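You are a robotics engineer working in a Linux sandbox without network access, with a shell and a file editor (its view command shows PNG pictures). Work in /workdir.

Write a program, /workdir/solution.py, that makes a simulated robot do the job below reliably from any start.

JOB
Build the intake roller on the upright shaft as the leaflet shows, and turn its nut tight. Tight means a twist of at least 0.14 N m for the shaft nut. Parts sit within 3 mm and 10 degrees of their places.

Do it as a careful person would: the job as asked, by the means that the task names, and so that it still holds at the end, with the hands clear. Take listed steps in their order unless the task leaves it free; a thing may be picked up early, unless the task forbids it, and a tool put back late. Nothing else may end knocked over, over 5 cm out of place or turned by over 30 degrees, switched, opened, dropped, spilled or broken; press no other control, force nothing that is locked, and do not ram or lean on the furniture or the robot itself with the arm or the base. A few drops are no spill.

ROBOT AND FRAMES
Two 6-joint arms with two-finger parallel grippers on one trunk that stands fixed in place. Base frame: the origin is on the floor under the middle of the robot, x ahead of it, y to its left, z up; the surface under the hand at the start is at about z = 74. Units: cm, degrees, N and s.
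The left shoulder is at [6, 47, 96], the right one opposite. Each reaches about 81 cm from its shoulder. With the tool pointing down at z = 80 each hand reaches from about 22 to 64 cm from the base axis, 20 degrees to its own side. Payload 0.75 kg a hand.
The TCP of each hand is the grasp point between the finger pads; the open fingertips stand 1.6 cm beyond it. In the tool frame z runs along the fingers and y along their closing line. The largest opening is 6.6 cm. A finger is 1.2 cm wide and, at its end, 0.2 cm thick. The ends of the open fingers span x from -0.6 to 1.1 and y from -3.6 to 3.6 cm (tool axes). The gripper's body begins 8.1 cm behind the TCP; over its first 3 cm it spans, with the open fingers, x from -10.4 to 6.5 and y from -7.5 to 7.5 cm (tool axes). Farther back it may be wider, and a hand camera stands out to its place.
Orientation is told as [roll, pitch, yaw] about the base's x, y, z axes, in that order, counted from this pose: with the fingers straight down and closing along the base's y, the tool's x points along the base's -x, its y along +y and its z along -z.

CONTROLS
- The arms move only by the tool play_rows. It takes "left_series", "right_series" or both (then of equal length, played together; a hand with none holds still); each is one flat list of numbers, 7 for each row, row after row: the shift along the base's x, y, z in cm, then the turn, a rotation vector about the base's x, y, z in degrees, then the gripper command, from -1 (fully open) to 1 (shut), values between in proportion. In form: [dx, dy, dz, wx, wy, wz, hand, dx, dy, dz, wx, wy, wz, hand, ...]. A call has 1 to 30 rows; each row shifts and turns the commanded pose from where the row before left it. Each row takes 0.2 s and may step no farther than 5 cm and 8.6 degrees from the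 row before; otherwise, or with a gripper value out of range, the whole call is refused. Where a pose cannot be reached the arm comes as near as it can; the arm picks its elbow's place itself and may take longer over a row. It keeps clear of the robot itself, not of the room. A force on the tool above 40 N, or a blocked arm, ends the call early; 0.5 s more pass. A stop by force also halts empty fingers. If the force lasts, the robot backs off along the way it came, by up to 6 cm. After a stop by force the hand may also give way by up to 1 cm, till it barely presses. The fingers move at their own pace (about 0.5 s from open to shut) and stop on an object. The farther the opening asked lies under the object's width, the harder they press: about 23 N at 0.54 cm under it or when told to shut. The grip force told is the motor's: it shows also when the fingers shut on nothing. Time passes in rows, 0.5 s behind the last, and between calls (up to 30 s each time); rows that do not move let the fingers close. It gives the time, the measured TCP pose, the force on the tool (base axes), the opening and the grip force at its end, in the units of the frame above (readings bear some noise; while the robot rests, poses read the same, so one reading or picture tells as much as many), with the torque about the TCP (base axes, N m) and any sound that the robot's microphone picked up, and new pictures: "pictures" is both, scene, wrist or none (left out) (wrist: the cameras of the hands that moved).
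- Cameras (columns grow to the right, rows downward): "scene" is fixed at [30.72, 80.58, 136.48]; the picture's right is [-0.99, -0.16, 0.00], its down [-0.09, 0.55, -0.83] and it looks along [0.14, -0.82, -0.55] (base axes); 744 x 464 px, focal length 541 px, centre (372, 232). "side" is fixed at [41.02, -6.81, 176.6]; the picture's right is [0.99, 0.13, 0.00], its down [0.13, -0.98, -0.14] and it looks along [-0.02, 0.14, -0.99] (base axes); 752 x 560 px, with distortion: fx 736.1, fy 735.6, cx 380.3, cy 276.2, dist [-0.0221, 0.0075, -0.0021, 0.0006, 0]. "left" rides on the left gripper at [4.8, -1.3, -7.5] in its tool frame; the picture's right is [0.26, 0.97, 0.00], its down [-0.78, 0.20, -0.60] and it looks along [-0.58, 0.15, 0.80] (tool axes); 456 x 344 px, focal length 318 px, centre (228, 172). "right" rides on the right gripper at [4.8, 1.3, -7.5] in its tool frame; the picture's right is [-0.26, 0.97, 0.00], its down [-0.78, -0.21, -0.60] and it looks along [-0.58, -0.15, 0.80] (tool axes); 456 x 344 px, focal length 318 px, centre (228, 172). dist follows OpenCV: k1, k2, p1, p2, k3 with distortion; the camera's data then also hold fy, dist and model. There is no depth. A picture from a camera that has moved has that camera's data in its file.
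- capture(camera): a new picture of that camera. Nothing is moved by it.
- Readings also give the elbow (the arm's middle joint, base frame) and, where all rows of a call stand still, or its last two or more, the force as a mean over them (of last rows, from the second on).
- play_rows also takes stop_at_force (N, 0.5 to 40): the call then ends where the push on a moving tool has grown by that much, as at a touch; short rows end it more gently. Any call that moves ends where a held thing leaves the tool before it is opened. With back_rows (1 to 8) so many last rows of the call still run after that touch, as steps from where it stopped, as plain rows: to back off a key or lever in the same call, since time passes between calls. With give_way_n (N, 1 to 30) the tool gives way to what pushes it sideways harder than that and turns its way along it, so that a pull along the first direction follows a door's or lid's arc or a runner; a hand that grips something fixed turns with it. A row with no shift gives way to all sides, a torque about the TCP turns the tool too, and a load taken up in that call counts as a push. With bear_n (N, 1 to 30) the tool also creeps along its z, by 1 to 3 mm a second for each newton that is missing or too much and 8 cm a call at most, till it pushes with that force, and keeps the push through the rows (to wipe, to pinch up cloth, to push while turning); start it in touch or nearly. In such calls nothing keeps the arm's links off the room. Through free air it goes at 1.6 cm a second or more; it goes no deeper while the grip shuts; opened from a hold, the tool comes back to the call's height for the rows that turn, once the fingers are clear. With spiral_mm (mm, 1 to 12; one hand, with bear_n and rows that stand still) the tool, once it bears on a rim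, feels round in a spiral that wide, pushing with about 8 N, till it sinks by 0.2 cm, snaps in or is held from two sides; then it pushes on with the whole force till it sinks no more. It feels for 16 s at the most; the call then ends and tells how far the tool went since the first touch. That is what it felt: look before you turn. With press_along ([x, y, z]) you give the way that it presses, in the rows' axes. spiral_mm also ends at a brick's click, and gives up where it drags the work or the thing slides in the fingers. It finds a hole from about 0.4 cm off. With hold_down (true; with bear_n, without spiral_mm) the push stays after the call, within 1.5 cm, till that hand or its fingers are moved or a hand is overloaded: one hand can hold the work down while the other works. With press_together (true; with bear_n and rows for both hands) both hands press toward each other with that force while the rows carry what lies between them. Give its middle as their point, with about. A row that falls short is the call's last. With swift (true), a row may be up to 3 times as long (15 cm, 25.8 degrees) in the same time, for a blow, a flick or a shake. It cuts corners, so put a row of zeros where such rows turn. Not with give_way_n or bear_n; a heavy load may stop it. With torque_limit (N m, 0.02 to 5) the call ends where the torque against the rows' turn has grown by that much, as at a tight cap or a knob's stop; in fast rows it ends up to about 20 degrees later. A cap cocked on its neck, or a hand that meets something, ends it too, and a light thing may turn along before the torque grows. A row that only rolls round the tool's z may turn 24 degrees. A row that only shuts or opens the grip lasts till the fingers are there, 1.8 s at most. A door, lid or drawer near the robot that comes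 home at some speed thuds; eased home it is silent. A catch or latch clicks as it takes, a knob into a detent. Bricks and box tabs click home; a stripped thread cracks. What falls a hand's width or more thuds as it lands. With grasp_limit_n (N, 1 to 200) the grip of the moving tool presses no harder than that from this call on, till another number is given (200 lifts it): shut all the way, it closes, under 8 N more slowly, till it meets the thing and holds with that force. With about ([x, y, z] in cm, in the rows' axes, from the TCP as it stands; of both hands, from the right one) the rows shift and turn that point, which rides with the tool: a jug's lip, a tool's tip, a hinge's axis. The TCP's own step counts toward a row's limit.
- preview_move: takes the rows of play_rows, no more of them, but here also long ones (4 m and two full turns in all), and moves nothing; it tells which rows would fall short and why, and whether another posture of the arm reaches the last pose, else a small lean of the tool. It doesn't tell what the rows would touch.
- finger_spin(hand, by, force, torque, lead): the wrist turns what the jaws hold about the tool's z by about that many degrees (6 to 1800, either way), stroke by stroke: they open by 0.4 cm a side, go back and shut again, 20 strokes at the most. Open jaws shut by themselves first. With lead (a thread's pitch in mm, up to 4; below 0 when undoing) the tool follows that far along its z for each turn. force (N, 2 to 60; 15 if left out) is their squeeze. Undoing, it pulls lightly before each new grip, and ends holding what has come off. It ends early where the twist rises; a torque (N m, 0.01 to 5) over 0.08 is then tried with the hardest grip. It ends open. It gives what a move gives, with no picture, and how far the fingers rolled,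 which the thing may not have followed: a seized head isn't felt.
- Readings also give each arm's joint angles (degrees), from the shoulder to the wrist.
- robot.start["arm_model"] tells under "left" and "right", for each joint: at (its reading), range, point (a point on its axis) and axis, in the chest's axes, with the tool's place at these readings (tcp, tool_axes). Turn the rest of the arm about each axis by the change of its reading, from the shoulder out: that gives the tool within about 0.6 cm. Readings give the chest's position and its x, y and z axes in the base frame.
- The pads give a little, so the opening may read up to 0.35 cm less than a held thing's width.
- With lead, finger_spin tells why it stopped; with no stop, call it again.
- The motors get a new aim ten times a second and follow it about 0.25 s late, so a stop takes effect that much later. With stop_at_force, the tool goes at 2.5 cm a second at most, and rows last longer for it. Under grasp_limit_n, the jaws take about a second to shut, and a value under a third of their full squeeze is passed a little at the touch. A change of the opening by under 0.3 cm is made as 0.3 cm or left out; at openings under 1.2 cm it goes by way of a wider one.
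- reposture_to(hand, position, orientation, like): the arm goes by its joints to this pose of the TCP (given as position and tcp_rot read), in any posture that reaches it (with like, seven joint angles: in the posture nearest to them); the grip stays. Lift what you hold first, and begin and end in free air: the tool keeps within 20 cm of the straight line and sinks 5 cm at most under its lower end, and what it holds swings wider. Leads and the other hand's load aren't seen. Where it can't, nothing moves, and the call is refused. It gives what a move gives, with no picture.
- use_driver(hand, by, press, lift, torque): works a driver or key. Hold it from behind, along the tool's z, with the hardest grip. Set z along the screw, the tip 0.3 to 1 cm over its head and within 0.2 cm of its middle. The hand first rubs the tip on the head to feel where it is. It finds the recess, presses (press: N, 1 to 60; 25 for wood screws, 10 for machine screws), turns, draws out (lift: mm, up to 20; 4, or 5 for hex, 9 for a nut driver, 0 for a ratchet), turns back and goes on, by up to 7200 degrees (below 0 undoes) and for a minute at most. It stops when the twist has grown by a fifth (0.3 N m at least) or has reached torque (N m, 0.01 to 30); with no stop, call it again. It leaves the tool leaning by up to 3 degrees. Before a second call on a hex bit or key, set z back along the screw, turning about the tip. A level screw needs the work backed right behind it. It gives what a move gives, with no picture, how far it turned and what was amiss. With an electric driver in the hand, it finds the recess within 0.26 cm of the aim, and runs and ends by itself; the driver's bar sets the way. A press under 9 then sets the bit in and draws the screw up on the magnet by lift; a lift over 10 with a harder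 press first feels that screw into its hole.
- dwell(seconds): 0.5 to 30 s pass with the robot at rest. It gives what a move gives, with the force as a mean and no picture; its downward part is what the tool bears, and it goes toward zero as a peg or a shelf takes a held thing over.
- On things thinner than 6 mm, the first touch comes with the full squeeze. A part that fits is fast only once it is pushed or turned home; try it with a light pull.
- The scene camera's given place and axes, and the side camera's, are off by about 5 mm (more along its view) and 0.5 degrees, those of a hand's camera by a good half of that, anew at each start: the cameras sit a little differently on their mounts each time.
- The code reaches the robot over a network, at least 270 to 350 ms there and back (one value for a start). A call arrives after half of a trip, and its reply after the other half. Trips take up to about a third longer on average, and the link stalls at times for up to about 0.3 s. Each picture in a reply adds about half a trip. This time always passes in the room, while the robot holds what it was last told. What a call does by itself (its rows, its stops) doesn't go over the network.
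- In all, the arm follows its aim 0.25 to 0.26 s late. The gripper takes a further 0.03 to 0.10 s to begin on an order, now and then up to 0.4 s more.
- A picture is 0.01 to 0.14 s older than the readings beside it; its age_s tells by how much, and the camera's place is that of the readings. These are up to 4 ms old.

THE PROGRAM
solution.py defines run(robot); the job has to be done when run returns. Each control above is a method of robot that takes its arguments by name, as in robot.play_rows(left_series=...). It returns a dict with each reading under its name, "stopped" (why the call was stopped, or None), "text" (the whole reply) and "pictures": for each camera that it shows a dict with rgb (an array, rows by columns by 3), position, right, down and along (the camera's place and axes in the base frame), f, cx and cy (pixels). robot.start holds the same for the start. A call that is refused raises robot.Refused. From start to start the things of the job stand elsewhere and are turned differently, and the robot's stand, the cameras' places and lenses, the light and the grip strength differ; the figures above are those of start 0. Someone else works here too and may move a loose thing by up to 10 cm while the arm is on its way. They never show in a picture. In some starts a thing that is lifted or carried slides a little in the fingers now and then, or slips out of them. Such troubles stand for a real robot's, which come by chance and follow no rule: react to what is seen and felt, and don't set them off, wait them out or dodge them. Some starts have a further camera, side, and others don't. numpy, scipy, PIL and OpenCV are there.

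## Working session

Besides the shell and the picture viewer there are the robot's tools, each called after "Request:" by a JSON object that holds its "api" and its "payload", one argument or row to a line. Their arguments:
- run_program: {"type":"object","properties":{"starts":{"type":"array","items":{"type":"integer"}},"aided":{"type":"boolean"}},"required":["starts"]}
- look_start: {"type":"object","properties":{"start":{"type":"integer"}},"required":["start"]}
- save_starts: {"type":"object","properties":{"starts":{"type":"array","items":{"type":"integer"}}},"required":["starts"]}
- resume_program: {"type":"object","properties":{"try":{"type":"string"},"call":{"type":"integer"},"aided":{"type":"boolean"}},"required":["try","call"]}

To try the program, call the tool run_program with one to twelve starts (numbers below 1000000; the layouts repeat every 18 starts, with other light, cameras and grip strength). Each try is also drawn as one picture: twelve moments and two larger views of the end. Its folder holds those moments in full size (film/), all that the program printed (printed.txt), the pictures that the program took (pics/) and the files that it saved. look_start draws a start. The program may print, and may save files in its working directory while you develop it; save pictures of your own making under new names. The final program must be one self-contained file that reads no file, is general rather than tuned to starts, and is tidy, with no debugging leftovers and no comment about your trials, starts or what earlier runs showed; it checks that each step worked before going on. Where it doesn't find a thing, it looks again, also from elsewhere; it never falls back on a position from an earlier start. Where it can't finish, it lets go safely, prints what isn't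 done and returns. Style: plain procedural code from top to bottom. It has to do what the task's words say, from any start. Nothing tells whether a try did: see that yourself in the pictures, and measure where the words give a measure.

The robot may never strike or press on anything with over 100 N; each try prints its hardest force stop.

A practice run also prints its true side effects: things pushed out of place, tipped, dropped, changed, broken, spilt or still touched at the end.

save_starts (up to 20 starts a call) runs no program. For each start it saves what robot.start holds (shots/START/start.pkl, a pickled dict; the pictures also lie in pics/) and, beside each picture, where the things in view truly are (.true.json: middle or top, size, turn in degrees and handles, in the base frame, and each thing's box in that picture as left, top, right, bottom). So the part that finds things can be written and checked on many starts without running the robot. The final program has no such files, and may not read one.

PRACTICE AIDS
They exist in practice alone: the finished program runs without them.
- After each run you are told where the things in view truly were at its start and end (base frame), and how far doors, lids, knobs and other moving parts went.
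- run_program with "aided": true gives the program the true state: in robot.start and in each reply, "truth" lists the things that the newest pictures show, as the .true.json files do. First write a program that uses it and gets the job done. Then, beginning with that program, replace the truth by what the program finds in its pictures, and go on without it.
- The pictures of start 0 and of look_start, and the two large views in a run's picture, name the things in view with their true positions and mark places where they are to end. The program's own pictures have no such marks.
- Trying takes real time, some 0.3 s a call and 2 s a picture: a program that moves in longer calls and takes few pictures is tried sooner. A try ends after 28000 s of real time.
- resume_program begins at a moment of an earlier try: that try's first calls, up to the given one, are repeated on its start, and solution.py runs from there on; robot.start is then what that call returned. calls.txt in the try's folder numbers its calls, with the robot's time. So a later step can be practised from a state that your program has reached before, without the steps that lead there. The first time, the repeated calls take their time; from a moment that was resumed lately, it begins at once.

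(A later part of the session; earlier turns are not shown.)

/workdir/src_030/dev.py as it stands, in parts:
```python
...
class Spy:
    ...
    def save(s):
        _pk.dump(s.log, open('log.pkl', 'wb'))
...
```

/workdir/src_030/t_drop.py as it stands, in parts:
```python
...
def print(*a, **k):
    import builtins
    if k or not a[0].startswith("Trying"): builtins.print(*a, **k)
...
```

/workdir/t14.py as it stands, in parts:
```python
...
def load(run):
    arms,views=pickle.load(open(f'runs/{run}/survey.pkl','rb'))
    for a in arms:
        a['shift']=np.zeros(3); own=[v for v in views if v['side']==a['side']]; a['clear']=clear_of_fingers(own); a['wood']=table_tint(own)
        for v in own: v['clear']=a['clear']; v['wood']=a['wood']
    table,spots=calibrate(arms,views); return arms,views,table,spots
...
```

Request:
{"api": "run_program", "payload": {
  "starts": [212,213,214,215,216,217,221,224,226,239,238,257]
}}

```text
start 212: the program ran to its end; ended at 1069 s after 638 calls; force stops 0; side effects: none; picture: runs/033_start212/film.png
truly, at the start (base frame, cm): belt pulley middle [51.4, -9.8, 74.8], turned 111.0 degrees; black spacer middle [51.2, 22.1, 74.8], turned -12.0 degrees; green intake wheel middle [47.5, 36.3, 75.0], turned -146.0 degrees; black spacer middle [55.2, 14.2, 74.8], turned -49.0 degrees; orange star wheel middle [48.5, 1.0, 74.7], turned 132.0 degrees; black spacer middle [37.2, 8.3, 74.8], turned 114.0 degrees; green intake wheel middle [30.3, 13.5, 75.0], turned -155.0 degrees; roller bearing middle [39.3, -13.1, 74.4], turned -102.0 degrees; shaft nut middle [40.4, -4.2, 74.7], turned 47.0 degrees; roller shaft middle [46.0, 8.0, 83.0], turned -90.0 degrees; worn wheel middle [43.0, -32.0, 75.7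], turned -90.0 degrees
truly, at the end (base frame, cm): belt pulley middle [46.0, 8.0, 78.4], turned 143.0 degrees; black spacer middle [46.0, 8.0, 80.1], turned -33.0 degrees; green intake wheel middle [46.0, 8.0, 88.4], turned -156.0 degrees; black spacer middle [46.0, 8.0, 86.6], turned -13.0 degrees; orange star wheel middle [46.0, 8.0, 85.2], turned -37.0 degrees; black spacer middle [46.0, 8.0, 83.7], turned 106.0 degrees; green intake wheel middle [46.0, 8.0, 81.9], turned -157.0 degrees; roller bearing middle [46.0, 8.0, 89.9], turned -95.0 degrees; shaft nut middle [46.0, 8.0, 91.2], turned 118.0 degrees; cover nut middle [32.0, 50.0, 74.8], turned -90.0 degrees; axle nut middle [47.0, -47.0, 82.4], turned -90.0 degrees; output carrier middle [39.5, 46.0, 75.8], turned -50.0 degrees; red fork leg middle [47.0, -49.2, 81.2], turned -89.0 degrees; worn wheel middle [43.0, -32.0, 75.7], turned -90.0 degrees; cover nut middle [32.5, 57.0, 74.8], turned -90.0 degrees; new wheel middle [47.0, -47.0, 78.9], turned -90.0 degrees
The nut bears a twist of 0.22 N m.
The roller is built.

start 213: the program ran to its end; ended at 624 s after 362 calls; force stops 0; side effects: none; picture: runs/033_start213/film.png
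truly, at the start (base frame, cm): belt pulley middle [36.8, 16.0, 74.8], turned 173.0 degrees; black spacer middle [35.7, 26.0, 74.8], turned -133.0 degrees; green intake wheel middle [41.3, 31.7, 75.0], turned 89.0 degrees; black spacer middle [47.2, 11.1, 74.8], turned 12.0 degrees; orange star wheel middle [33.8, 3.6, 74.7], turned 175.0 degrees; black spacer middle [28.3, -5.4, 74.8], turned -6.0 degrees; green intake wheel middle [45.1, -8.1, 75.0], turned 171.0 degrees; roller bearing middle [61.0, 6.1, 74.4], turned 126.0 degrees; shaft nut middle [46.7, 16.2, 74.7], turned 85.0 degrees; roller shaft middle [46.0, 3.0, 83.0], turned -90.0 degrees; output carrier middle [39.5, 41.0, 75.8], turned -50.0 degrees; cover nut middle [32.0, 45.0, 74.8], turned -90.0 degrees; output bearing middle [40.0, 49.5, 74.5], turned -90.0 degrees; gearbox cover middle [51.0, 44.5, 74.4], turned -95.0 degrees; cover nut middle [32.5, 52.0, 74.8], turned -90.0 degrees; worn wheel middle [43.0, -37.0, 75.7], turned -90.0 degrees
truly, at the end (base frame, cm): belt pulley middle [46.6, 2.3, 80.8], turned 94.0 degrees; black spacer middle [46.6, 2.3, 86.0], turned 138.0 degrees; green intake wheel middle [46.6, 2.3, 84.2], turned 154.0 degrees; black spacer middle [47.2, 11.1, 74.8], turned 12.0 degrees; orange star wheel middle [46.6, 2.3, 87.5], turned 154.0 degrees; black spacer middle [46.6, 2.3, 82.4], turned 10.0 degrees; green intake wheel middle [45.1, -8.1, 75.0], turned 171.0 degrees; roller bearing middle [61.0, 6.1, 74.4], turned 126.0 degrees; shaft nut middle [46.7, 16.2, 74.7], turned 85.0 degrees; cover nut middle [32.0, 45.0, 74.8], turned -90.0 degrees; cover nut middle [32.5, 52.0, 74.8], turned -90.0 degrees; output carrier middle [39.5, 41.0, 75.8], turned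 -50.0 degrees; axle nut middle [47.0, -52.0, 82.4], turned -90.0 degrees; worn wheel middle [43.0, -37.0, 75.7], turned -90.0 degrees; output bearing middle [40.0, 49.5, 74.5], turned -90.0 degrees; red fork leg middle [47.0, -54.2, 81.2], turned -89.0 degrees
Not done, as the star was not found. Not yet in place: star, spacer, wheel, bearing, nut.

start 214: the program ran to its end; ended at 1351 s after 861 calls; force stops 0; side effects: none; picture: runs/033_start214/film.png
truly, at the start (base frame, cm): belt pulley middle [34.7, -9.2, 74.8], turned 83.0 degrees; black spacer middle [45.2, 20.0, 74.8], turned -106.0 degrees; green intake wheel middle [45.7, 9.0, 75.0], turned 176.0 degrees; black spacer middle [47.0, -17.9, 74.8], turned 173.0 degrees; orange star wheel middle [55.1, 5.4, 74.7], turned -96.0 degrees; black spacer middle [52.6, -32.5, 74.8], turned -44.0 degrees; green intake wheel middle [33.5, 9.0, 75.0], turned -48.0 degrees; roller bearing middle [65.2, -19.4, 74.4], turned -105.0 degrees; shaft nut middle [42.4, -2.7, 74.7], turned 26.0 degrees; output carrier middle [44.5, 31.0, 75.8], turned -50.0 degrees; cover nut middle [37.0, 35.0, 74.8], turned -90.0 degrees; roller shaft middle [51.0, -7.0, 83.0], turned -90.0 degrees; output bearing middle [45.0, 39.5, 74.5], turned -90.0 degrees; cover nut middle [37.5, 42.0, 74.8], turned -90.0 degrees; gearbox cover middle [56.0, 34.5, 74.4], turned -95.0 degrees; steering motor middle [52.0, 51.0, 79.6], turned -90.0 degrees
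truly, at the end (base frame, cm): belt pulley middle [51.0, -7.0, 78.4], turned 146.0 degrees; black spacer middle [51.0, -7.0, 86.6], turned 160.0 degrees; green intake wheel middle [51.0, -7.0, 88.4], turned 145.0 degrees; black spacer middle [51.0, -7.0, 80.1], turned -139.0 degrees; orange star wheel middle [51.0, -7.0, 85.2], turned -94.0 degrees; black spacer middle [51.0, -7.0, 83.7], turned -83.0 degrees; green intake wheel middle [51.0, -7.0, 81.9], turned -94.0 degrees; roller bearing middle [51.0, -7.0, 89.9], turned -94.0 degrees; shaft nut middle [51.0, -7.0, 91.2], turned 72.0 degrees; cover nut middle [37.0, 35.0, 74.8], turned -90.0 degrees; cover nut middle [37.5, 42.0, 74.8], turned -90.0 degrees; planet gear middle [38.0, 48.5, 74.5], turned -90.0 degrees; output bearing middle [45.0, 39.5, 74.5], turned -90.0 degrees; output carrier middle [44.5, 31.0, 75.8], turned -50.0 degrees; worn wheel middle [48.0, -47.0, 75.7], turned -90.0 degrees; steering motor middle [52.0, 51.0, 79.6], turned -90.0 degrees
Trying again: stopped in row 4 (right hand): the held thing left the tool.
The nut bears a twist of 0.22 N m.
The roller is built.

start 215: the program ran to its end; ended at 1224 s after 726 calls; force stops 0; side effects: none; picture: runs/033_start215/film.png
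truly, at the start (base frame, cm): belt pulley middle [29.8, -25.6, 74.8], turned 132.0 degrees; black spacer middle [59.2, -2.4, 74.8], turned -145.0 degrees; green intake wheel middle [58.9, 8.2, 75.0], turned -38.0 degrees; black spacer middle [49.1, -15.2, 74.8], turned -24.0 degrees; orange star wheel middle [61.8, -18.0, 74.7], turned 114.0 degrees; black spacer middle [38.5, 13.1, 74.8], turned 158.0 degrees; green intake wheel middle [29.1, -3.9, 75.0], turned -128.0 degrees; roller bearing middle [46.9, 4.9, 74.4], turned -42.0 degrees; shaft nut middle [43.7, -31.6, 74.7], turned -78.0 degrees; roller shaft middle [46.0, -7.0, 83.0], turned -90.0 degrees; worn wheel middle [43.0, -47.0, 75.7], turned -90.0 degrees; output carrier middle [39.5, 31.0, 75.8], turned -50.0 degrees; cover nut middle [32.0, 35.0, 74.8], turned -90.0 degrees; axle nut middle [47.0, -62.0, 82.4], turned -90.0 degrees; gearbox cover middle [51.0, 34.5, 74.4], turned -95.0 degrees; new wheel middle [47.0, -62.0, 78.9], turned -90.0 degrees
truly, at the end (base frame, cm): belt pulley middle [46.0, -7.0, 78.4], turned -154.0 degrees; black spacer middle [45.9, -7.0, 86.6], turned -138.0 degrees; green intake wheel middle [46.0, -7.0, 88.4], turned 26.0 degrees; black spacer middle [46.0, -7.0, 80.1], turned -49.0 degrees; orange star wheel middle [46.0, -7.0, 85.2], turned 146.0 degrees; black spacer middle [46.0, -7.0, 83.7], turned 131.0 degrees; green intake wheel middle [46.0, -7.0, 81.9], turned -154.0 degrees; roller bearing middle [46.0, -7.0, 89.9], turned -34.0 degrees; shaft nut middle [46.0, -7.0, 91.2], turned 8.0 degrees; cover nut middle [32.0, 35.0, 74.8], turned -90.0 degrees; cover nut middle [32.5, 42.0, 74.8], turned -90.0 degrees; planet gear middle [33.0, 48.5,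 74.5], turned -90.0 degrees; output bearing middle [40.0, 39.5, 74.5], turned -90.0 degrees; output carrier middle [39.5, 31.0, 75.8], turned -50.0 degrees; worn wheel middle [43.0, -47.0, 75.7], turned -90.0 degrees; steering motor middle [47.0, 51.0, 79.6], turned -90.0 degrees
Trying again: the pulley is not where it was.
The nut bears a twist of 0.32 N m.
The roller is built.

start 216: the program ran to its end; ended at 1041 s after 634 calls; force stops 0; side effects: none; picture: runs/033_start216/film.png
truly, at the start (base frame, cm): belt pulley middle [39.5, 0.5, 74.8], turned -178.0 degrees; black spacer middle [29.9, 10.8, 74.8], turned 72.0 degrees; green intake wheel middle [47.5, 20.9, 75.0], turned 156.0 degrees; black spacer middle [56.9, 36.2, 74.8], turned -22.0 degrees; orange star wheel middle [48.3, -15.5, 74.7], turned -84.0 degrees; black spacer middle [56.2, 31.5, 74.8], turned 70.0 degrees; green intake wheel middle [58.0, 6.1, 75.0], turned 90.0 degrees; roller bearing middle [49.8, -5.3, 74.4], turned -108.0 degrees; shaft nut middle [26.1, 6.1, 74.7], turned 123.0 degrees; roller shaft middle [46.0, 8.0, 83.0], turned -90.0 degrees; worn wheel middle [43.0, -32.0, 75.7], turned -90.0 degrees; axle nut middle [47.0, -47.0, 82.4], turned -90.0 degrees; output carrier middle [39.5, 46.0, 75.8], turned -50.0 degrees; new wheel middle [47.0, -47.0, 78.9], turned -90.0 degrees; red fork leg middle [47.0, -49.2, 81.2], turned -89.0 degrees; cover nut middle [32.0, 50.0, 74.8], turned -90.0 degrees
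truly, at the end (base frame, cm): belt pulley middle [46.0, 8.0, 78.4], turned 145.0 degrees; black spacer middle [46.0, 8.0, 86.6], turned 107.0 degrees; green intake wheel middle [46.0, 8.0, 81.9], turned 143.0 degrees; black spacer middle [46.0, 8.0, 80.1], turned 3.0 degrees; orange star wheel middle [46.0, 8.0, 85.2], turned -37.0 degrees; black spacer middle [46.0, 8.0, 83.7], turned 31.0 degrees; green intake wheel middle [46.0, 8.0, 88.4], turned 144.0 degrees; roller bearing middle [46.0, 8.0, 89.9], turned -94.0 degrees; shaft nut middle [46.0, 8.0, 91.2], turned -89.0 degrees; cover nut middle [32.0, 50.0, 74.8], turned -90.0 degrees; axle nut middle [47.0, -47.0, 82.4], turned -90.0 degrees; output carrier middle [39.5, 46.0, 75.8], turned -50.0 degrees; red fork leg middle [47.0, -49.2, 81.2], turned -89.0 degrees; worn wheel middle [43.0, -32.0, 75.7], turned -90.0 degrees; cover nut middle [32.5, 57.0, 74.8], turned -90.0 degrees; new wheel middle [47.0, -47.0, 78.9], turned -90.0 degrees
The nut bears a twist of 0.25 N m.
The roller is built.

start 217: the program ran to its end; ended at 1014 s after 603 calls; force stops 0; side effects: none; picture: runs/033_start217/film.png
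truly, at the start (base frame, cm): belt pulley middle [43.8, 8.4, 74.8], turned -105.0 degrees; black spacer middle [44.6, -5.8, 74.8], turned -60.0 degrees; green intake wheel middle [30.9, -13.4, 75.0], turned 8.0 degrees; black spacer middle [19.2, 1.1, 74.8], turned -105.0 degrees; orange star wheel middle [37.4, -22.0, 74.7], turned -103.0 degrees; black spacer middle [27.7, 18.2, 74.8], turned 122.0 degrees; green intake wheel middle [45.6, -12.5, 75.0], turned 16.0 degrees; roller bearing middle [23.9, -20.6, 74.4], turned 27.0 degrees; shaft nut middle [43.7, -0.2, 74.7], turned -163.0 degrees; roller shaft middle [36.0, -2.0, 83.0], turned -90.0 degrees; worn wheel middle [33.0, -42.0, 75.7], turned -90.0 degrees; axle nut middle [37.0, -57.0, 82.4], turned -90.0 degrees; roller leaflet middle [65.6, 5.6, 87.3], turned -94.0 degrees; output carrier middle [29.5, 36.0, 75.8], turned -50.0 degrees
truly, at the end (base frame, cm): belt pulley middle [36.0, -2.0, 78.4], turned -97.0 degrees; black spacer middle [36.0, -2.0, 80.1], turned -102.0 degrees; green intake wheel middle [36.0, -2.0, 88.4], turned 24.0 degrees; black spacer middle [36.0, -2.0, 83.7], turned 110.0 degrees; orange star wheel middle [36.0, -2.0, 85.2], turned -96.0 degrees; black spacer middle [36.0, -2.0, 86.6], turned 99.0 degrees; green intake wheel middle [36.0, -2.0, 81.9], turned 23.0 degrees; roller bearing middle [36.0, -2.0, 89.9], turned -35.0 degrees; shaft nut middle [36.0, -2.0, 91.2], turned -146.0 degrees; cover nut middle [22.0, 40.0, 74.8], turned -90.0 degrees; output carrier middle [29.5, 36.0, 75.8], turned -50.0 degrees; cover nut middle [22.5, 47.0, 74.8], turned -90.0 degrees; worn wheel middle [33.0, -42.0, 75.7], turned -90.0 degrees; axle nut middle [37.0, -57.0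, 82.4], turned -90.0 degrees; red fork leg middle [37.0, -59.2, 81.2], turned -89.0 degrees; steering motor middle [37.0, 56.0, 79.6], turned -90.0 degrees
Trying again: the pulley is not where it was.
Trying again: stopped in row 4 (right hand): the held thing left the tool.
The nut bears a twist of 0.25 N m.
The roller is built.

start 221: the program ran to its end; ended at 1293 s after 784 calls; force stops 0; side effects: none; picture: runs/033_start221/film.png
truly, at the start (base frame, cm): belt pulley middle [34.7, -15.1, 74.8], turned 34.0 degrees; black spacer middle [62.0, 24.0, 74.8], turned 152.0 degrees; green intake wheel middle [37.1, 5.5, 75.0], turned 51.0 degrees; black spacer middle [54.6, 25.9, 74.8], turned 93.0 degrees; orange star wheel middle [45.3, -16.9, 74.7], turned -166.0 degrees; black spacer middle [41.8, 17.3, 74.8], turned -156.0 degrees; green intake wheel middle [42.1, 24.7, 75.0], turned 78.0 degrees; roller bearing middle [45.5, 11.1, 74.4], turned -130.0 degrees; shaft nut middle [59.4, -12.2, 74.7], turned 159.0 degrees; roller shaft middle [51.0, 3.0, 83.0], turned -90.0 degrees; worn wheel middle [48.0, -37.0, 75.7], turned -90.0 degrees; output carrier middle [44.5, 41.0, 75.8], turned -50.0 degrees; cover nut middle [37.0, 45.0, 74.8], turned -90.0 degrees
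truly, at the end (base frame, cm): belt pulley middle [51.0, 3.0, 78.4], turned 24.0 degrees; black spacer middle [51.0, 3.0, 80.1], turned 89.0 degrees; green intake wheel middle [51.0, 3.0, 88.4], turned -34.0 degrees; black spacer middle [51.0, 3.0, 83.7], turned 10.0 degrees; orange star wheel middle [51.0, 3.0, 85.2], turned 145.0 degrees; black spacer middle [51.0, 3.0, 86.6], turned -102.0 degrees; green intake wheel middle [51.0, 3.0, 81.9], turned 145.0 degrees; roller bearing middle [51.0, 3.0, 89.9], turned 147.0 degrees; shaft nut middle [51.0, 3.0, 91.2], turned -77.0 degrees; cover nut middle [37.0, 45.0, 74.8], turned -90.0 degrees; cover nut middle [37.5, 52.0, 74.8], turned -90.0 degrees; output carrier middle [44.5, 41.0, 75.8], turned -50.0 degrees; output bearing middle [45.0, 49.5, 74.5], turned -90.0 degrees; worn wheel middle [48.0, -37.0, 75.7], turned -90.0 degrees; planet gear middle [38.0, 58.5, 74.5], turned -90.0 degrees; axle nut middle [52.0, -52.0, 82.4], turned -90.0 degrees
Trying again: the bearing sits askew in the hand.
The nut bears a twist of 0.18 N m.
The roller is built.

start 224: the program ran to its end; ended at 1012 s after 618 calls; force stops 0; side effects: none; picture: runs/033_start224/film.png
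truly, at the start (base frame, cm): belt pulley middle [57.8, -18.5, 74.8], turned 160.0 degrees; black spacer middle [43.0, 4.3, 74.8], turned 111.0 degrees; green intake wheel middle [46.3, 14.7, 75.0], turned 18.0 degrees; black spacer middle [32.6, -12.4, 74.8], turned 51.0 degrees; orange star wheel middle [43.7, -13.8, 74.7], turned -60.0 degrees; black spacer middle [40.4, -24.7, 74.8], turned -37.0 degrees; green intake wheel middle [55.9, -10.9, 75.0], turned 97.0 degrees; roller bearing middle [51.4, -21.6, 74.4], turned -101.0 degrees; shaft nut middle [26.6, -15.2, 74.7], turned -140.0 degrees; roller shaft middle [46.0, -7.0, 83.0], turned -90.0 degrees; output carrier middle [39.5, 31.0, 75.8], turned -50.0 degrees; cover nut middle [32.0, 35.0, 74.8], turned -90.0 degrees; worn wheel middle [43.0, -47.0, 75.7], turned -90.0 degrees; gearbox cover middle [51.0, 34.5, 74.4], turned -95.0 degrees; output bearing middle [40.0, 39.5, 74.5], turned -90.0 degrees; cover nut middle [32.5, 42.0, 74.8], turned -90.0 degrees
truly, at the end (base frame, cm): belt pulley middle [46.0, -7.0, 78.4], turned 143.0 degrees; green intake wheel middle [46.0, -7.0, 88.4], turned -36.0 degrees; black spacer middle [46.0, -7.0, 80.1], turned 36.0 degrees; orange star wheel middle [46.0, -7.0, 85.2], turned -97.0 degrees; black spacer middle [46.0, -7.0, 83.7], turned -28.0 degrees; green intake wheel middle [46.0, -7.0, 81.9], turned 84.0 degrees; roller bearing middle [46.0, -7.0, 89.9], turned -95.0 degrees; shaft nut middle [46.0, -7.0, 91.2], turned -90.0 degrees; cover nut middle [32.0, 35.0, 74.8], turned -90.0 degrees; cover nut middle [32.5, 42.0, 74.8], turned -90.0 degrees; planet gear middle [33.0, 48.5, 74.5], turned -90.0 degrees; output bearing middle [40.0, 39.5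, 74.5], turned -90.0 degrees; output carrier middle [39.5, 31.0, 75.8], turned -50.0 degrees; worn wheel middle [43.0, -47.0, 75.7], turned -90.0 degrees; steering motor middle [47.0, 51.0, 79.6], turned -90.0 degrees; gearbox cover middle [51.0, 34.5, 74.4], turned -95.0 degrees
The nut bears a twist of 0.24 N m.
The roller is built.

start 226: the program ran to its end; ended at 1063 s after 665 calls; force stops 0; side effects: none; picture: runs/033_start226/film.png
truly, at the start (base frame, cm): belt pulley middle [41.6, -11.0, 74.8], turned -82.0 degrees; black spacer middle [28.8, -4.2, 74.8], turned 167.0 degrees; green intake wheel middle [40.4, 26.2, 75.0], turned -81.0 degrees; black spacer middle [19.0, 10.8, 74.8], turned 156.0 degrees; orange star wheel middle [41.5, 13.2, 74.7], turned -100.0 degrees; black spacer middle [27.4, 5.3, 74.8], turned 116.0 degrees; green intake wheel middle [48.4, 1.0, 75.0], turned 8.0 degrees; roller bearing middle [30.4, -16.2, 74.4], turned -177.0 degrees; shaft nut middle [47.3, -10.6, 74.7], turned 21.0 degrees; roller shaft middle [36.0, 3.0, 83.0], turned -90.0 degrees; output carrier middle [29.5, 41.0, 75.8], turned -50.0 degrees; worn wheel middle [33.0, -37.0, 75.7], turned -90.0 degrees; roller leaflet middle [66.9, 6.9, 87.3], turned -98.0 degrees; gearbox cover middle [41.0, 44.5, 74.4], turned -95.0 degrees; cover nut middle [22.0, 45.0, 74.8], turned -90.0 degrees
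truly, at the end (base frame, cm): belt pulley middle [36.0, 3.0, 78.4], turned -97.0 degrees; black spacer middle [36.0, 3.0, 80.1], turned -153.0 degrees; green intake wheel middle [36.0, 3.0, 81.9], turned -97.0 degrees; black spacer middle [36.0, 3.0, 86.6], turned 170.0 degrees; orange star wheel middle [36.0, 3.0, 85.2], turned -97.0 degrees; black spacer middle [36.0, 3.0, 83.7], turned 109.0 degrees; green intake wheel middle [36.0, 3.0, 88.4], turned 24.0 degrees; roller bearing middle [36.0, 3.0, 89.9], turned -155.0 degrees; shaft nut middle [36.0, 3.0, 91.2], turned 130.0 degrees; axle nut middle [37.0, -52.0, 82.4], turned -90.0 degrees; worn wheel middle [33.0, -37.0, 75.7], turned -90.0 degrees; red fork leg middle [37.0, -54.2, 81.2], turned -89.0 degrees; output carrier middle [29.5, 41.0, 75.8], turned -50.0 degrees; cover nut middle [22.0, 45.0, 74.8], turned -90.0 degrees; new wheel middle [37.0, -52.0, 78.9], turned -90.0 degrees; output bearing middle [30.0, 49.5, 74.5], turned -90.0 degrees
Trying again: the spacer is not where it was.
Trying again: stopped in row 4 (left hand): the held thing left the tool.
The nut bears a twist of 0.19 N m.
The roller is built.

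start 239: the program ran to its end; ended at 1290 s after 773 calls; force stops 0; side effects: none; picture: runs/033_start239/film.png
truly, at the start (base frame, cm): belt pulley middle [34.7, -15.0, 74.8], turned 34.0 degrees; black spacer middle [62.0, 24.1, 74.8], turned 152.0 degrees; green intake wheel middle [37.1, 5.5, 75.0], turned 51.0 degrees; black spacer middle [54.6, 25.9, 74.8], turned 93.0 degrees; orange star wheel middle [45.3, -16.9, 74.7], turned -166.0 degrees; black spacer middle [41.8, 17.3, 74.8], turned -156.0 degrees; green intake wheel middle [42.1, 24.7, 75.0], turned 78.0 degrees; roller bearing middle [45.5, 11.1, 74.4], turned -130.0 degrees; shaft nut middle [59.4, -12.2, 74.7], turned 159.0 degrees; roller shaft middle [51.0, 3.0, 83.0], turned -90.0 degrees; worn wheel middle [48.0, -37.0, 75.7], turned -90.0 degrees; output carrier middle [44.5, 41.0, 75.8], turned -50.0 degrees; cover nut middle [37.0, 45.0, 74.8], turned -90.0 degrees
truly, at the end (base frame, cm): belt pulley middle [51.0, 3.0, 78.4], turned 24.0 degrees; black spacer middle [51.0, 3.1, 80.1], turned 90.0 degrees; green intake wheel middle [51.0, 3.0, 88.4], turned -35.0 degrees; black spacer middle [51.0, 3.0, 83.7], turned 10.0 degrees; orange star wheel middle [51.0, 3.0, 85.2], turned 144.0 degrees; black spacer middle [51.0, 3.0, 86.6], turned -103.0 degrees; green intake wheel middle [51.0, 3.0, 81.9], turned 144.0 degrees; roller bearing middle [51.0, 3.0, 89.9], turned -94.0 degrees; shaft nut middle [51.0, 3.0, 91.2], turned -76.0 degrees; cover nut middle [37.0, 45.0, 74.8], turned -90.0 degrees; cover nut middle [37.5, 52.0, 74.8], turned -90.0 degrees; output carrier middle [44.5, 41.0, 75.8], turned -50.0 degrees; worn wheel middle [48.0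, -37.0, 75.7], turned -90.0 degrees; output bearing middle [45.0, 49.5, 74.5], turned -90.0 degrees; axle nut middle [52.0, -52.0, 82.4], turned -90.0 degrees; planet gear middle [38.0, 58.5, 74.5], turned -90.0 degrees
The nut bears a twist of 0.24 N m.
The roller is built.

start 238: the program ran to its end; ended at 1105 s after 683 calls; force stops 0; side effects: none; picture: runs/033_start238/film.png
truly, at the start (base frame, cm): belt pulley middle [59.5, -23.7, 74.8], turned -113.0 degrees; black spacer middle [60.3, -12.2, 74.8], turned 58.0 degrees; green intake wheel middle [40.4, 7.9, 75.0], turned 138.0 degrees; black spacer middle [55.9, -0.8, 74.8], turned -29.0 degrees; orange star wheel middle [51.5, -25.8, 74.7], turned -116.0 degrees; black spacer middle [55.3, 24.4, 74.8], turned -31.0 degrees; green intake wheel middle [29.2, 9.1, 75.0], turned -109.0 degrees; roller bearing middle [37.8, -21.7, 74.4], turned 169.0 degrees; shaft nut middle [31.4, -3.5, 74.7], turned -89.0 degrees; roller shaft middle [46.0, -2.0, 83.0], turned -90.0 degrees; worn wheel middle [43.0, -42.0, 75.7], turned -90.0 degrees; output carrier middle [39.5, 36.0, 75.8], turned -50.0 degrees; cover nut middle [32.0, 40.0, 74.8], turned -90.0 degrees; axle nut middle [47.0, -57.0, 82.4], turned -90.0 degrees; gearbox cover middle [51.0, 39.5, 74.4], turned -95.0 degrees; output bearing middle [40.0, 44.5, 74.5], turned -90.0 degrees
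truly, at the end (base frame, cm): belt pulley middle [46.0, -2.0, 78.4], turned -94.0 degrees; black spacer middle [46.0, -1.9, 80.1], turned 64.0 degrees; green intake wheel middle [46.0, -2.0, 88.4], turned 145.0 degrees; black spacer middle [46.0, -2.0, 86.6], turned 55.0 degrees; orange star wheel middle [46.0, -2.0, 85.2], turned -35.0 degrees; black spacer middle [46.0, -1.9, 83.7], turned -86.0 degrees; green intake wheel middle [46.0, -2.0, 81.9], turned -155.0 degrees; roller bearing middle [46.0, -2.0, 89.9], turned 85.0 degrees; shaft nut middle [46.0, -2.0, 91.2], turned -105.0 degrees; cover nut middle [32.0, 40.0, 74.8], turned -90.0 degrees; cover nut middle [32.5, 47.0, 74.8], turned -90.0 degrees; output carrier middle [39.5, 36.0, 75.8], turned -50.0 degrees; output bearing middle [40.0, 44.5, 74.5], turned -90.0 degrees; planet gear middle [33.0, 53.5, 74.5], turned -90.0 degrees; worn wheel middle [43.0, -42.0, 75.7], turned -90.0 degrees; axle nut middle [47.0, -57.0, 82.4], turned -90.0 degrees
The nut bears a twist of 0.28 N m.
The roller is built.

start 257: the program ran to its end; ended at 1260 s after 781 calls; force stops 0; side effects: none; picture: runs/033_start257/film.png
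truly, at the start (base frame, cm): belt pulley middle [34.7, -15.0, 74.8], turned 34.0 degrees; black spacer middle [62.0, 24.1, 74.8], turned 152.0 degrees; green intake wheel middle [37.1, 5.5, 75.0], turned 51.0 degrees; black spacer middle [54.6, 25.9, 74.8], turned 93.0 degrees; orange star wheel middle [45.3, -16.9, 74.7], turned -166.0 degrees; black spacer middle [41.8, 17.3, 74.8], turned -156.0 degrees; green intake wheel middle [42.1, 24.7, 75.0], turned 78.0 degrees; roller bearing middle [45.5, 11.1, 74.4], turned -130.0 degrees; shaft nut middle [59.4, -12.2, 74.7], turned 159.0 degrees; roller shaft middle [51.0, 3.0, 83.0], turned -90.0 degrees; worn wheel middle [48.0, -37.0, 75.7], turned -90.0 degrees
truly, at the end (base frame, cm): belt pulley middle [51.0, 3.0, 78.4], turned 23.0 degrees; black spacer middle [51.0, 3.0, 80.1], turned 86.0 degrees; green intake wheel middle [51.0, 3.0, 88.4], turned -37.0 degrees; black spacer middle [51.0, 3.0, 83.7], turned 8.0 degrees; orange star wheel middle [51.0, 3.0, 85.2], turned 143.0 degrees; black spacer middle [51.0, 3.0, 86.6], turned -92.0 degrees; green intake wheel middle [51.0, 3.0, 81.9], turned 144.0 degrees; roller bearing middle [51.0, 3.0, 89.9], turned -94.0 degrees; shaft nut middle [51.0, 3.0, 91.2], turned -77.0 degrees; cover nut middle [37.0, 45.0, 74.8], turned -90.0 degrees; cover nut middle [37.5, 52.0, 74.8], turned -90.0 degrees; output carrier middle [44.5, 41.0, 75.8], turned -50.0 degrees; worn wheel middle [48.0, -37.0, 75.7], turned -90.0 degrees; axle nut middle [52.0, -52.0, 82.4], turned -90.0 degrees; output bearing middle [45.0, 49.5, 74.5], turned -90.0 degrees; planet gear middle [38.0, 58.5, 74.5], turned -90.0 degrees
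Trying again: the spacer is not where it was.
The nut bears a twist of 0.21 N m.
The roller is built.
```

```bash
cd /workdir; cp final.py final_033.py; ls runs/033_start213/pics | grep png | tr '\n' ' ' | cut -c600-2500; sed -n 225,275p runs/033_start213/calls.txt | tr '\n' ';'
```

```text
42_left.png 150_left.png 161_left.png 163_left.png 167_left.png 172_left.png 174_left.png 177_left.png 181_left.png 189_left.png 200_left.png 202_left.png 205_left.png 211_left.png 213_left.png 215_left.png 220_left.png 227_left.png 238_left.png 240_left.png 243_left.png 249_left.png 251_left.png 253_left.png 257_left.png 265_left.png 268_left.png 272_left.png 280_left.png 287_left.png 290_left.png 292_left.png 294_left.png 296_left.png 303_left.png 305_left.png 307_left.png 310_left.png 312_left.png 315_left.png 317_left.png 319_left.png 321_left.png 323_left.png 325_left.png 327_left.png 330_left.png 332_left.png 335_right.png 337_right.png 339_right.png 341_right.png 343_right.png 345_right.png 348_right.png 350_right.png 352_right.png 354_right.png 356_right.png 359_left.png 361_left.png 363_left.png 366_left.png 368_left.png 370_left.png 372_left.png 374_left.png 376_left.png 378_left.png 380_left.png 383_right.png 386_right.png 388_right.png 390_right.png 392_right.png 394_right.png 396_right.png 398_right.png 400_right.png 402_right.png 405_right.png 
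225 385.2 s play_rows;226 386.5 s play_rows;227 387.8 s play_rows;228 388.9 s play_rows;229 390.9 s play_rows;230 392.8 s play_rows;231 393.9 s play_rows;232 395.4 s play_rows;233 396.8 s play_rows;234 398.1 s play_rows;235 399.2 s play_rows;236 400.8 s play_rows;237 402.1 s play_rows;238 403.3 s play_rows;239 404.6 s play_rows;240 405.9 s play_rows;241 407.3 s play_rows;242 408.3 s play_rows;243 409.9 s play_rows;244 411.2 s play_rows;245 412.5 s play_rows;246 413.8 s play_rows;247 416.1 s play_rows;248 418.7 s play_rows;249 419.8 s play_rows;250 423.1 s play_rows;251 424.2 s play_rows;252 427.4 s play_rows;253 428.6 s play_rows;254 431.0 s play_rows;255 432.2 s play_rows;256 435.9 s play_rows;257 436.9 s play_rows;258 444.3 s preview_move;259 444.6 s preview_move;260 445.0 s preview_move;261 445.4 s preview_move;262 448.5 s play_rows;263 449.6 s play_rows;264 453.0 s play_rows;265 454.1 s play_rows;266 459.3 s play_rows;267 460.4 s play_rows;268 465.4 s play_rows;269 466.6 s play_rows;270 467.8 s play_rows;271 469.6 s play_rows;272 470.7 s play_rows;273 473.2 s play_rows;274 474.3 s play_rows;275 476.9 s play_rows;
```

View /workdir/runs/033_start213/film.png

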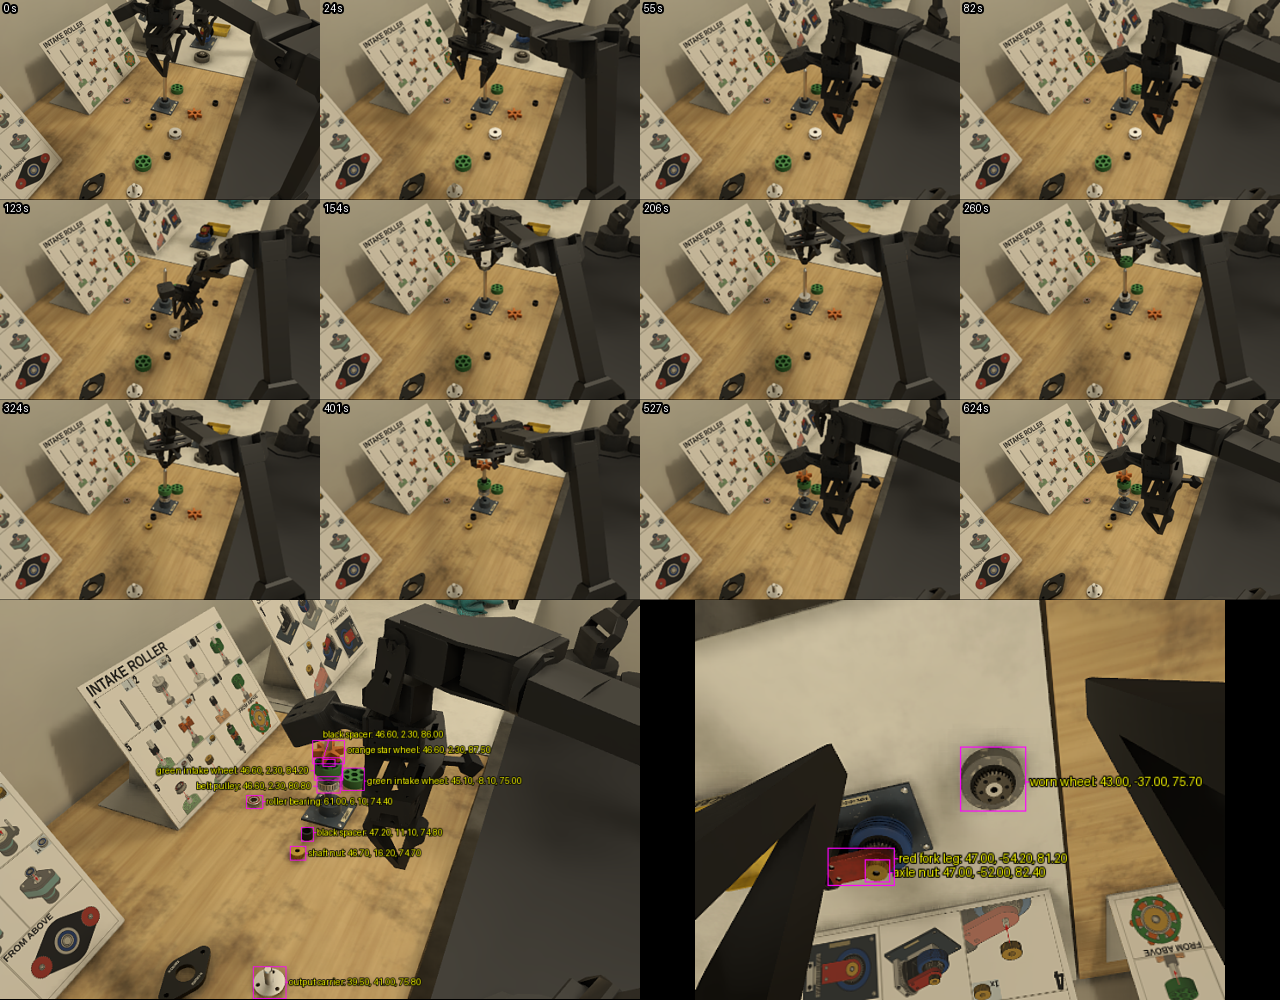

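```bash
cd /workdir && python3 - <<'EOF'
from PIL import Image, ImageDraw
import json
ns=('238','243','249','251','253','257','265','268','272','280','287','290')
M=Image.new('RGB',(342*4,258*3))
for k,n in enumerate(ns):
    im=Image.open('runs/033_start213/pics/%s_left.png'%n).convert('RGB').resize((342,258)); 
    j=json.load(open('runs/033_start213/pics/%s_left.json'%n))
    ImageDraw.Draw(im).text((4,4),n+' '+str([round(x,1) for x in j['position']]),fill=(255,0,0))
    M.paste(im,(342*(k%4),258*(k//4)))
M.save('v/s213.png')
EOF
```

```text
(no output)
```

View /workdir/v/s213.png

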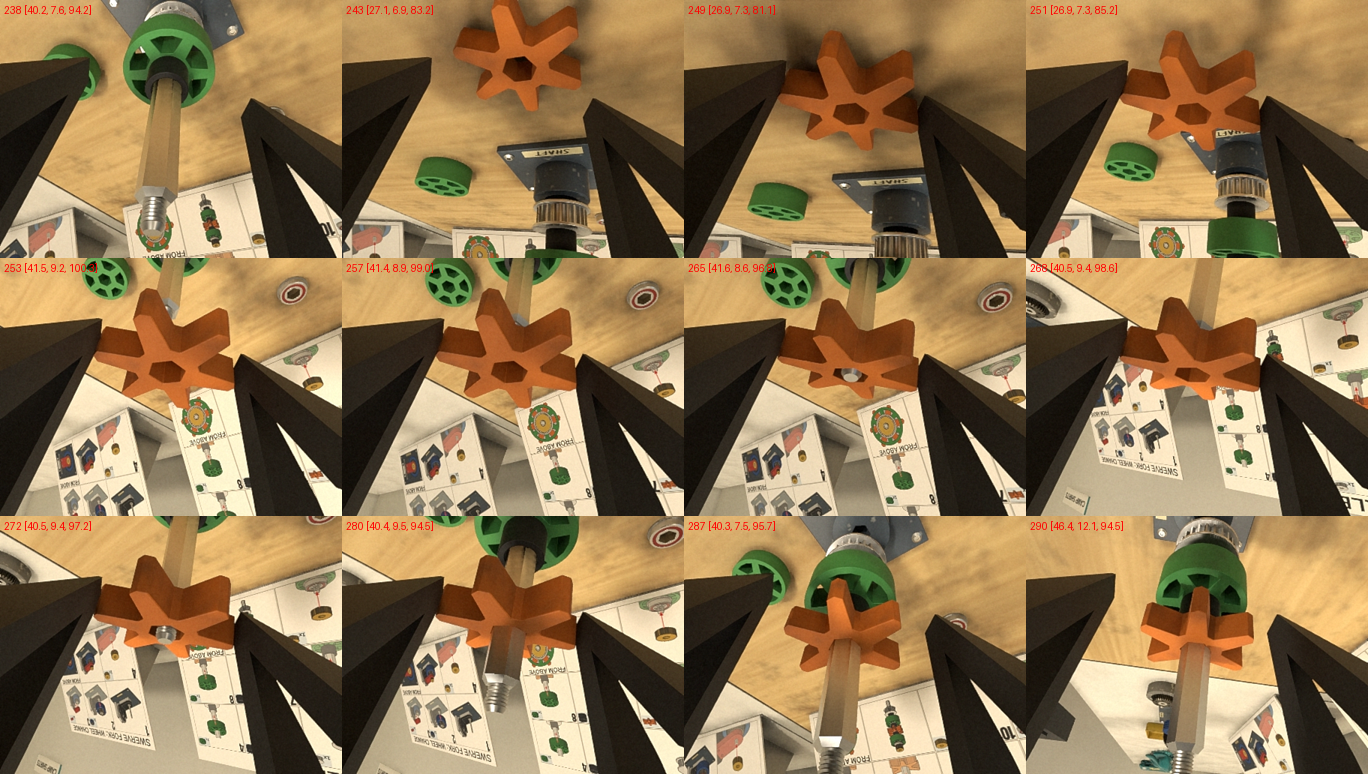

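```bash
cd /workdir && cat > t36.py <<'EOF'
import glob,re,sys,numpy as np
from collections import defaultdict
S=defaultdict(list)
for d in sorted(glob.glob('runs/%s_*'%sys.argv[1])):
    try: L=[l.rstrip() for l in open(d+'/dbg.txt')]
    except Exception: continue
    last=None
    for l in L:
        if l.startswith('load'): last=l
        if l.startswith('entered'):
            h=float(l.split()[1]); kind=last.split()[1]; v=[np.array(x.split(),float) for x in re.findall(r'\[(.*?)\]',last)]
            S[kind].append((h,np.hypot(*v[1][:2])))
            if h>15.7 and not (kind=='bearing' and h<15.75) or np.hypot(*v[1][:2])>6: print(d[5:],kind,'h %.2f'%h,'shift',v[0],'turn',v[1])
for k,v in S.items(): v=np.array(v); print(k,len(v),'h',np.percentile(v[:,0],[0,50,90,100]).round(2),'tilt',np.percentile(v[:,1],[50,90,100]).round(1))
EOF
python3 t36.py '0[23][0189]'; cat src/t_drop.py
```

```text
028_start73 spacer h 15.74 shift [-0.01 -0.    0.  ] turn [-0.02 -0.02  0.04]
028_start74 star h 16.38 shift [ 0.  0. -0.] turn [ 0.03  0.01 -0.04]
028_start80 spacer h 16.70 shift [-0. -0.  0.] turn [-0.01 -0.01  0.03]
029_start102 pulley h 17.13 shift [ 0.01  0.   -0.  ] turn [-0.04  0.06  0.21]
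030_start119 bearing h 15.84 shift [-0. -0.  0.] turn [-0.06 -0.07 -0.02]
030_start125 star h 16.14 shift [-0.  0.  0.] turn [0.07 0.27 0.07]
031_start45 bearing h 15.84 shift [ 0.01  0.   -0.01] turn [-0.   -0.12 -0.01]
pulley 40 h [14.77 15.2  15.43 17.13] tilt [0.1 0.4 0.8]
spacer 116 h [14.77 15.18 15.35 16.7 ] tilt [0.2 0.4 0.7]
star 41 h [14.8  15.17 15.36 16.38] tilt [0.1 0.2 1.6]
wheel 75 h [14.6  15.19 15.3  15.59] tilt [0.1 0.1 0.2]
bearing 35 h [15.34 15.55 15.64 15.84] tilt [0.1 0.2 0.5]
_S = {}
def dev_truth(robot):
    scene = _S['scene']
    odd, every = dev_odd(robot, scene)
    moved = [(NAMES[t['name']], t['centre'], t['tilt']) for t in every if not any(np.linalg.norm(np.array(t['centre']) - c) < 0.3 for c in _S['was'])]
    say('LANDED', 'odd' if odd else 'fine', moved, 'shaft', scene['shaft'][:2, 3], 'stack', stack_top(scene))
def print(*a, **k):
    import builtins
    if k or not a[0].startswith("Trying"): builtins.print(*a, **k)
def run(robot):
    robot = Spy(robot)  #DEV
    arms = [make_arm(robot.start, side) for side in ("left", "right")]
    scene = {"loose": [], "stack": [], "strangers": {}, "whim": 0.0}
    robot.arms = arms; _S.update(arms=arms, scene=scene)
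    rng = np.random.default_rng(int(abs(robot.start['left_position'][0]) * 1000) + 1)
    try:
        get_to_know(robot, arms, scene)
        scene["last seen"] = scene["shaft"][:3, 3]
        measure_shaft(robot, arms, scene)
        for k, kind in enumerate(list(ORDER)):
            checkpoint(robot, str(k), (arms, scene))  #DEV
            _S['was'] = [np.array(t['centre']) for t in dev_odd(robot, scene)[1]]
            robot.drop_in = int(rng.integers(8, 30)) if rng.random() < 0.6 or k >= 7 else None
            if kind == 'nut':
                globals()['tighten'] = lambda *a: 0.0
            add_part(robot, arms, scene, kind)
        for arm in arms:
            go_home(robot, arm, scene)
    except (Trouble, Mishap) as trouble:
        print("Not done:", trouble)
    finally:
        finish(robot)
```

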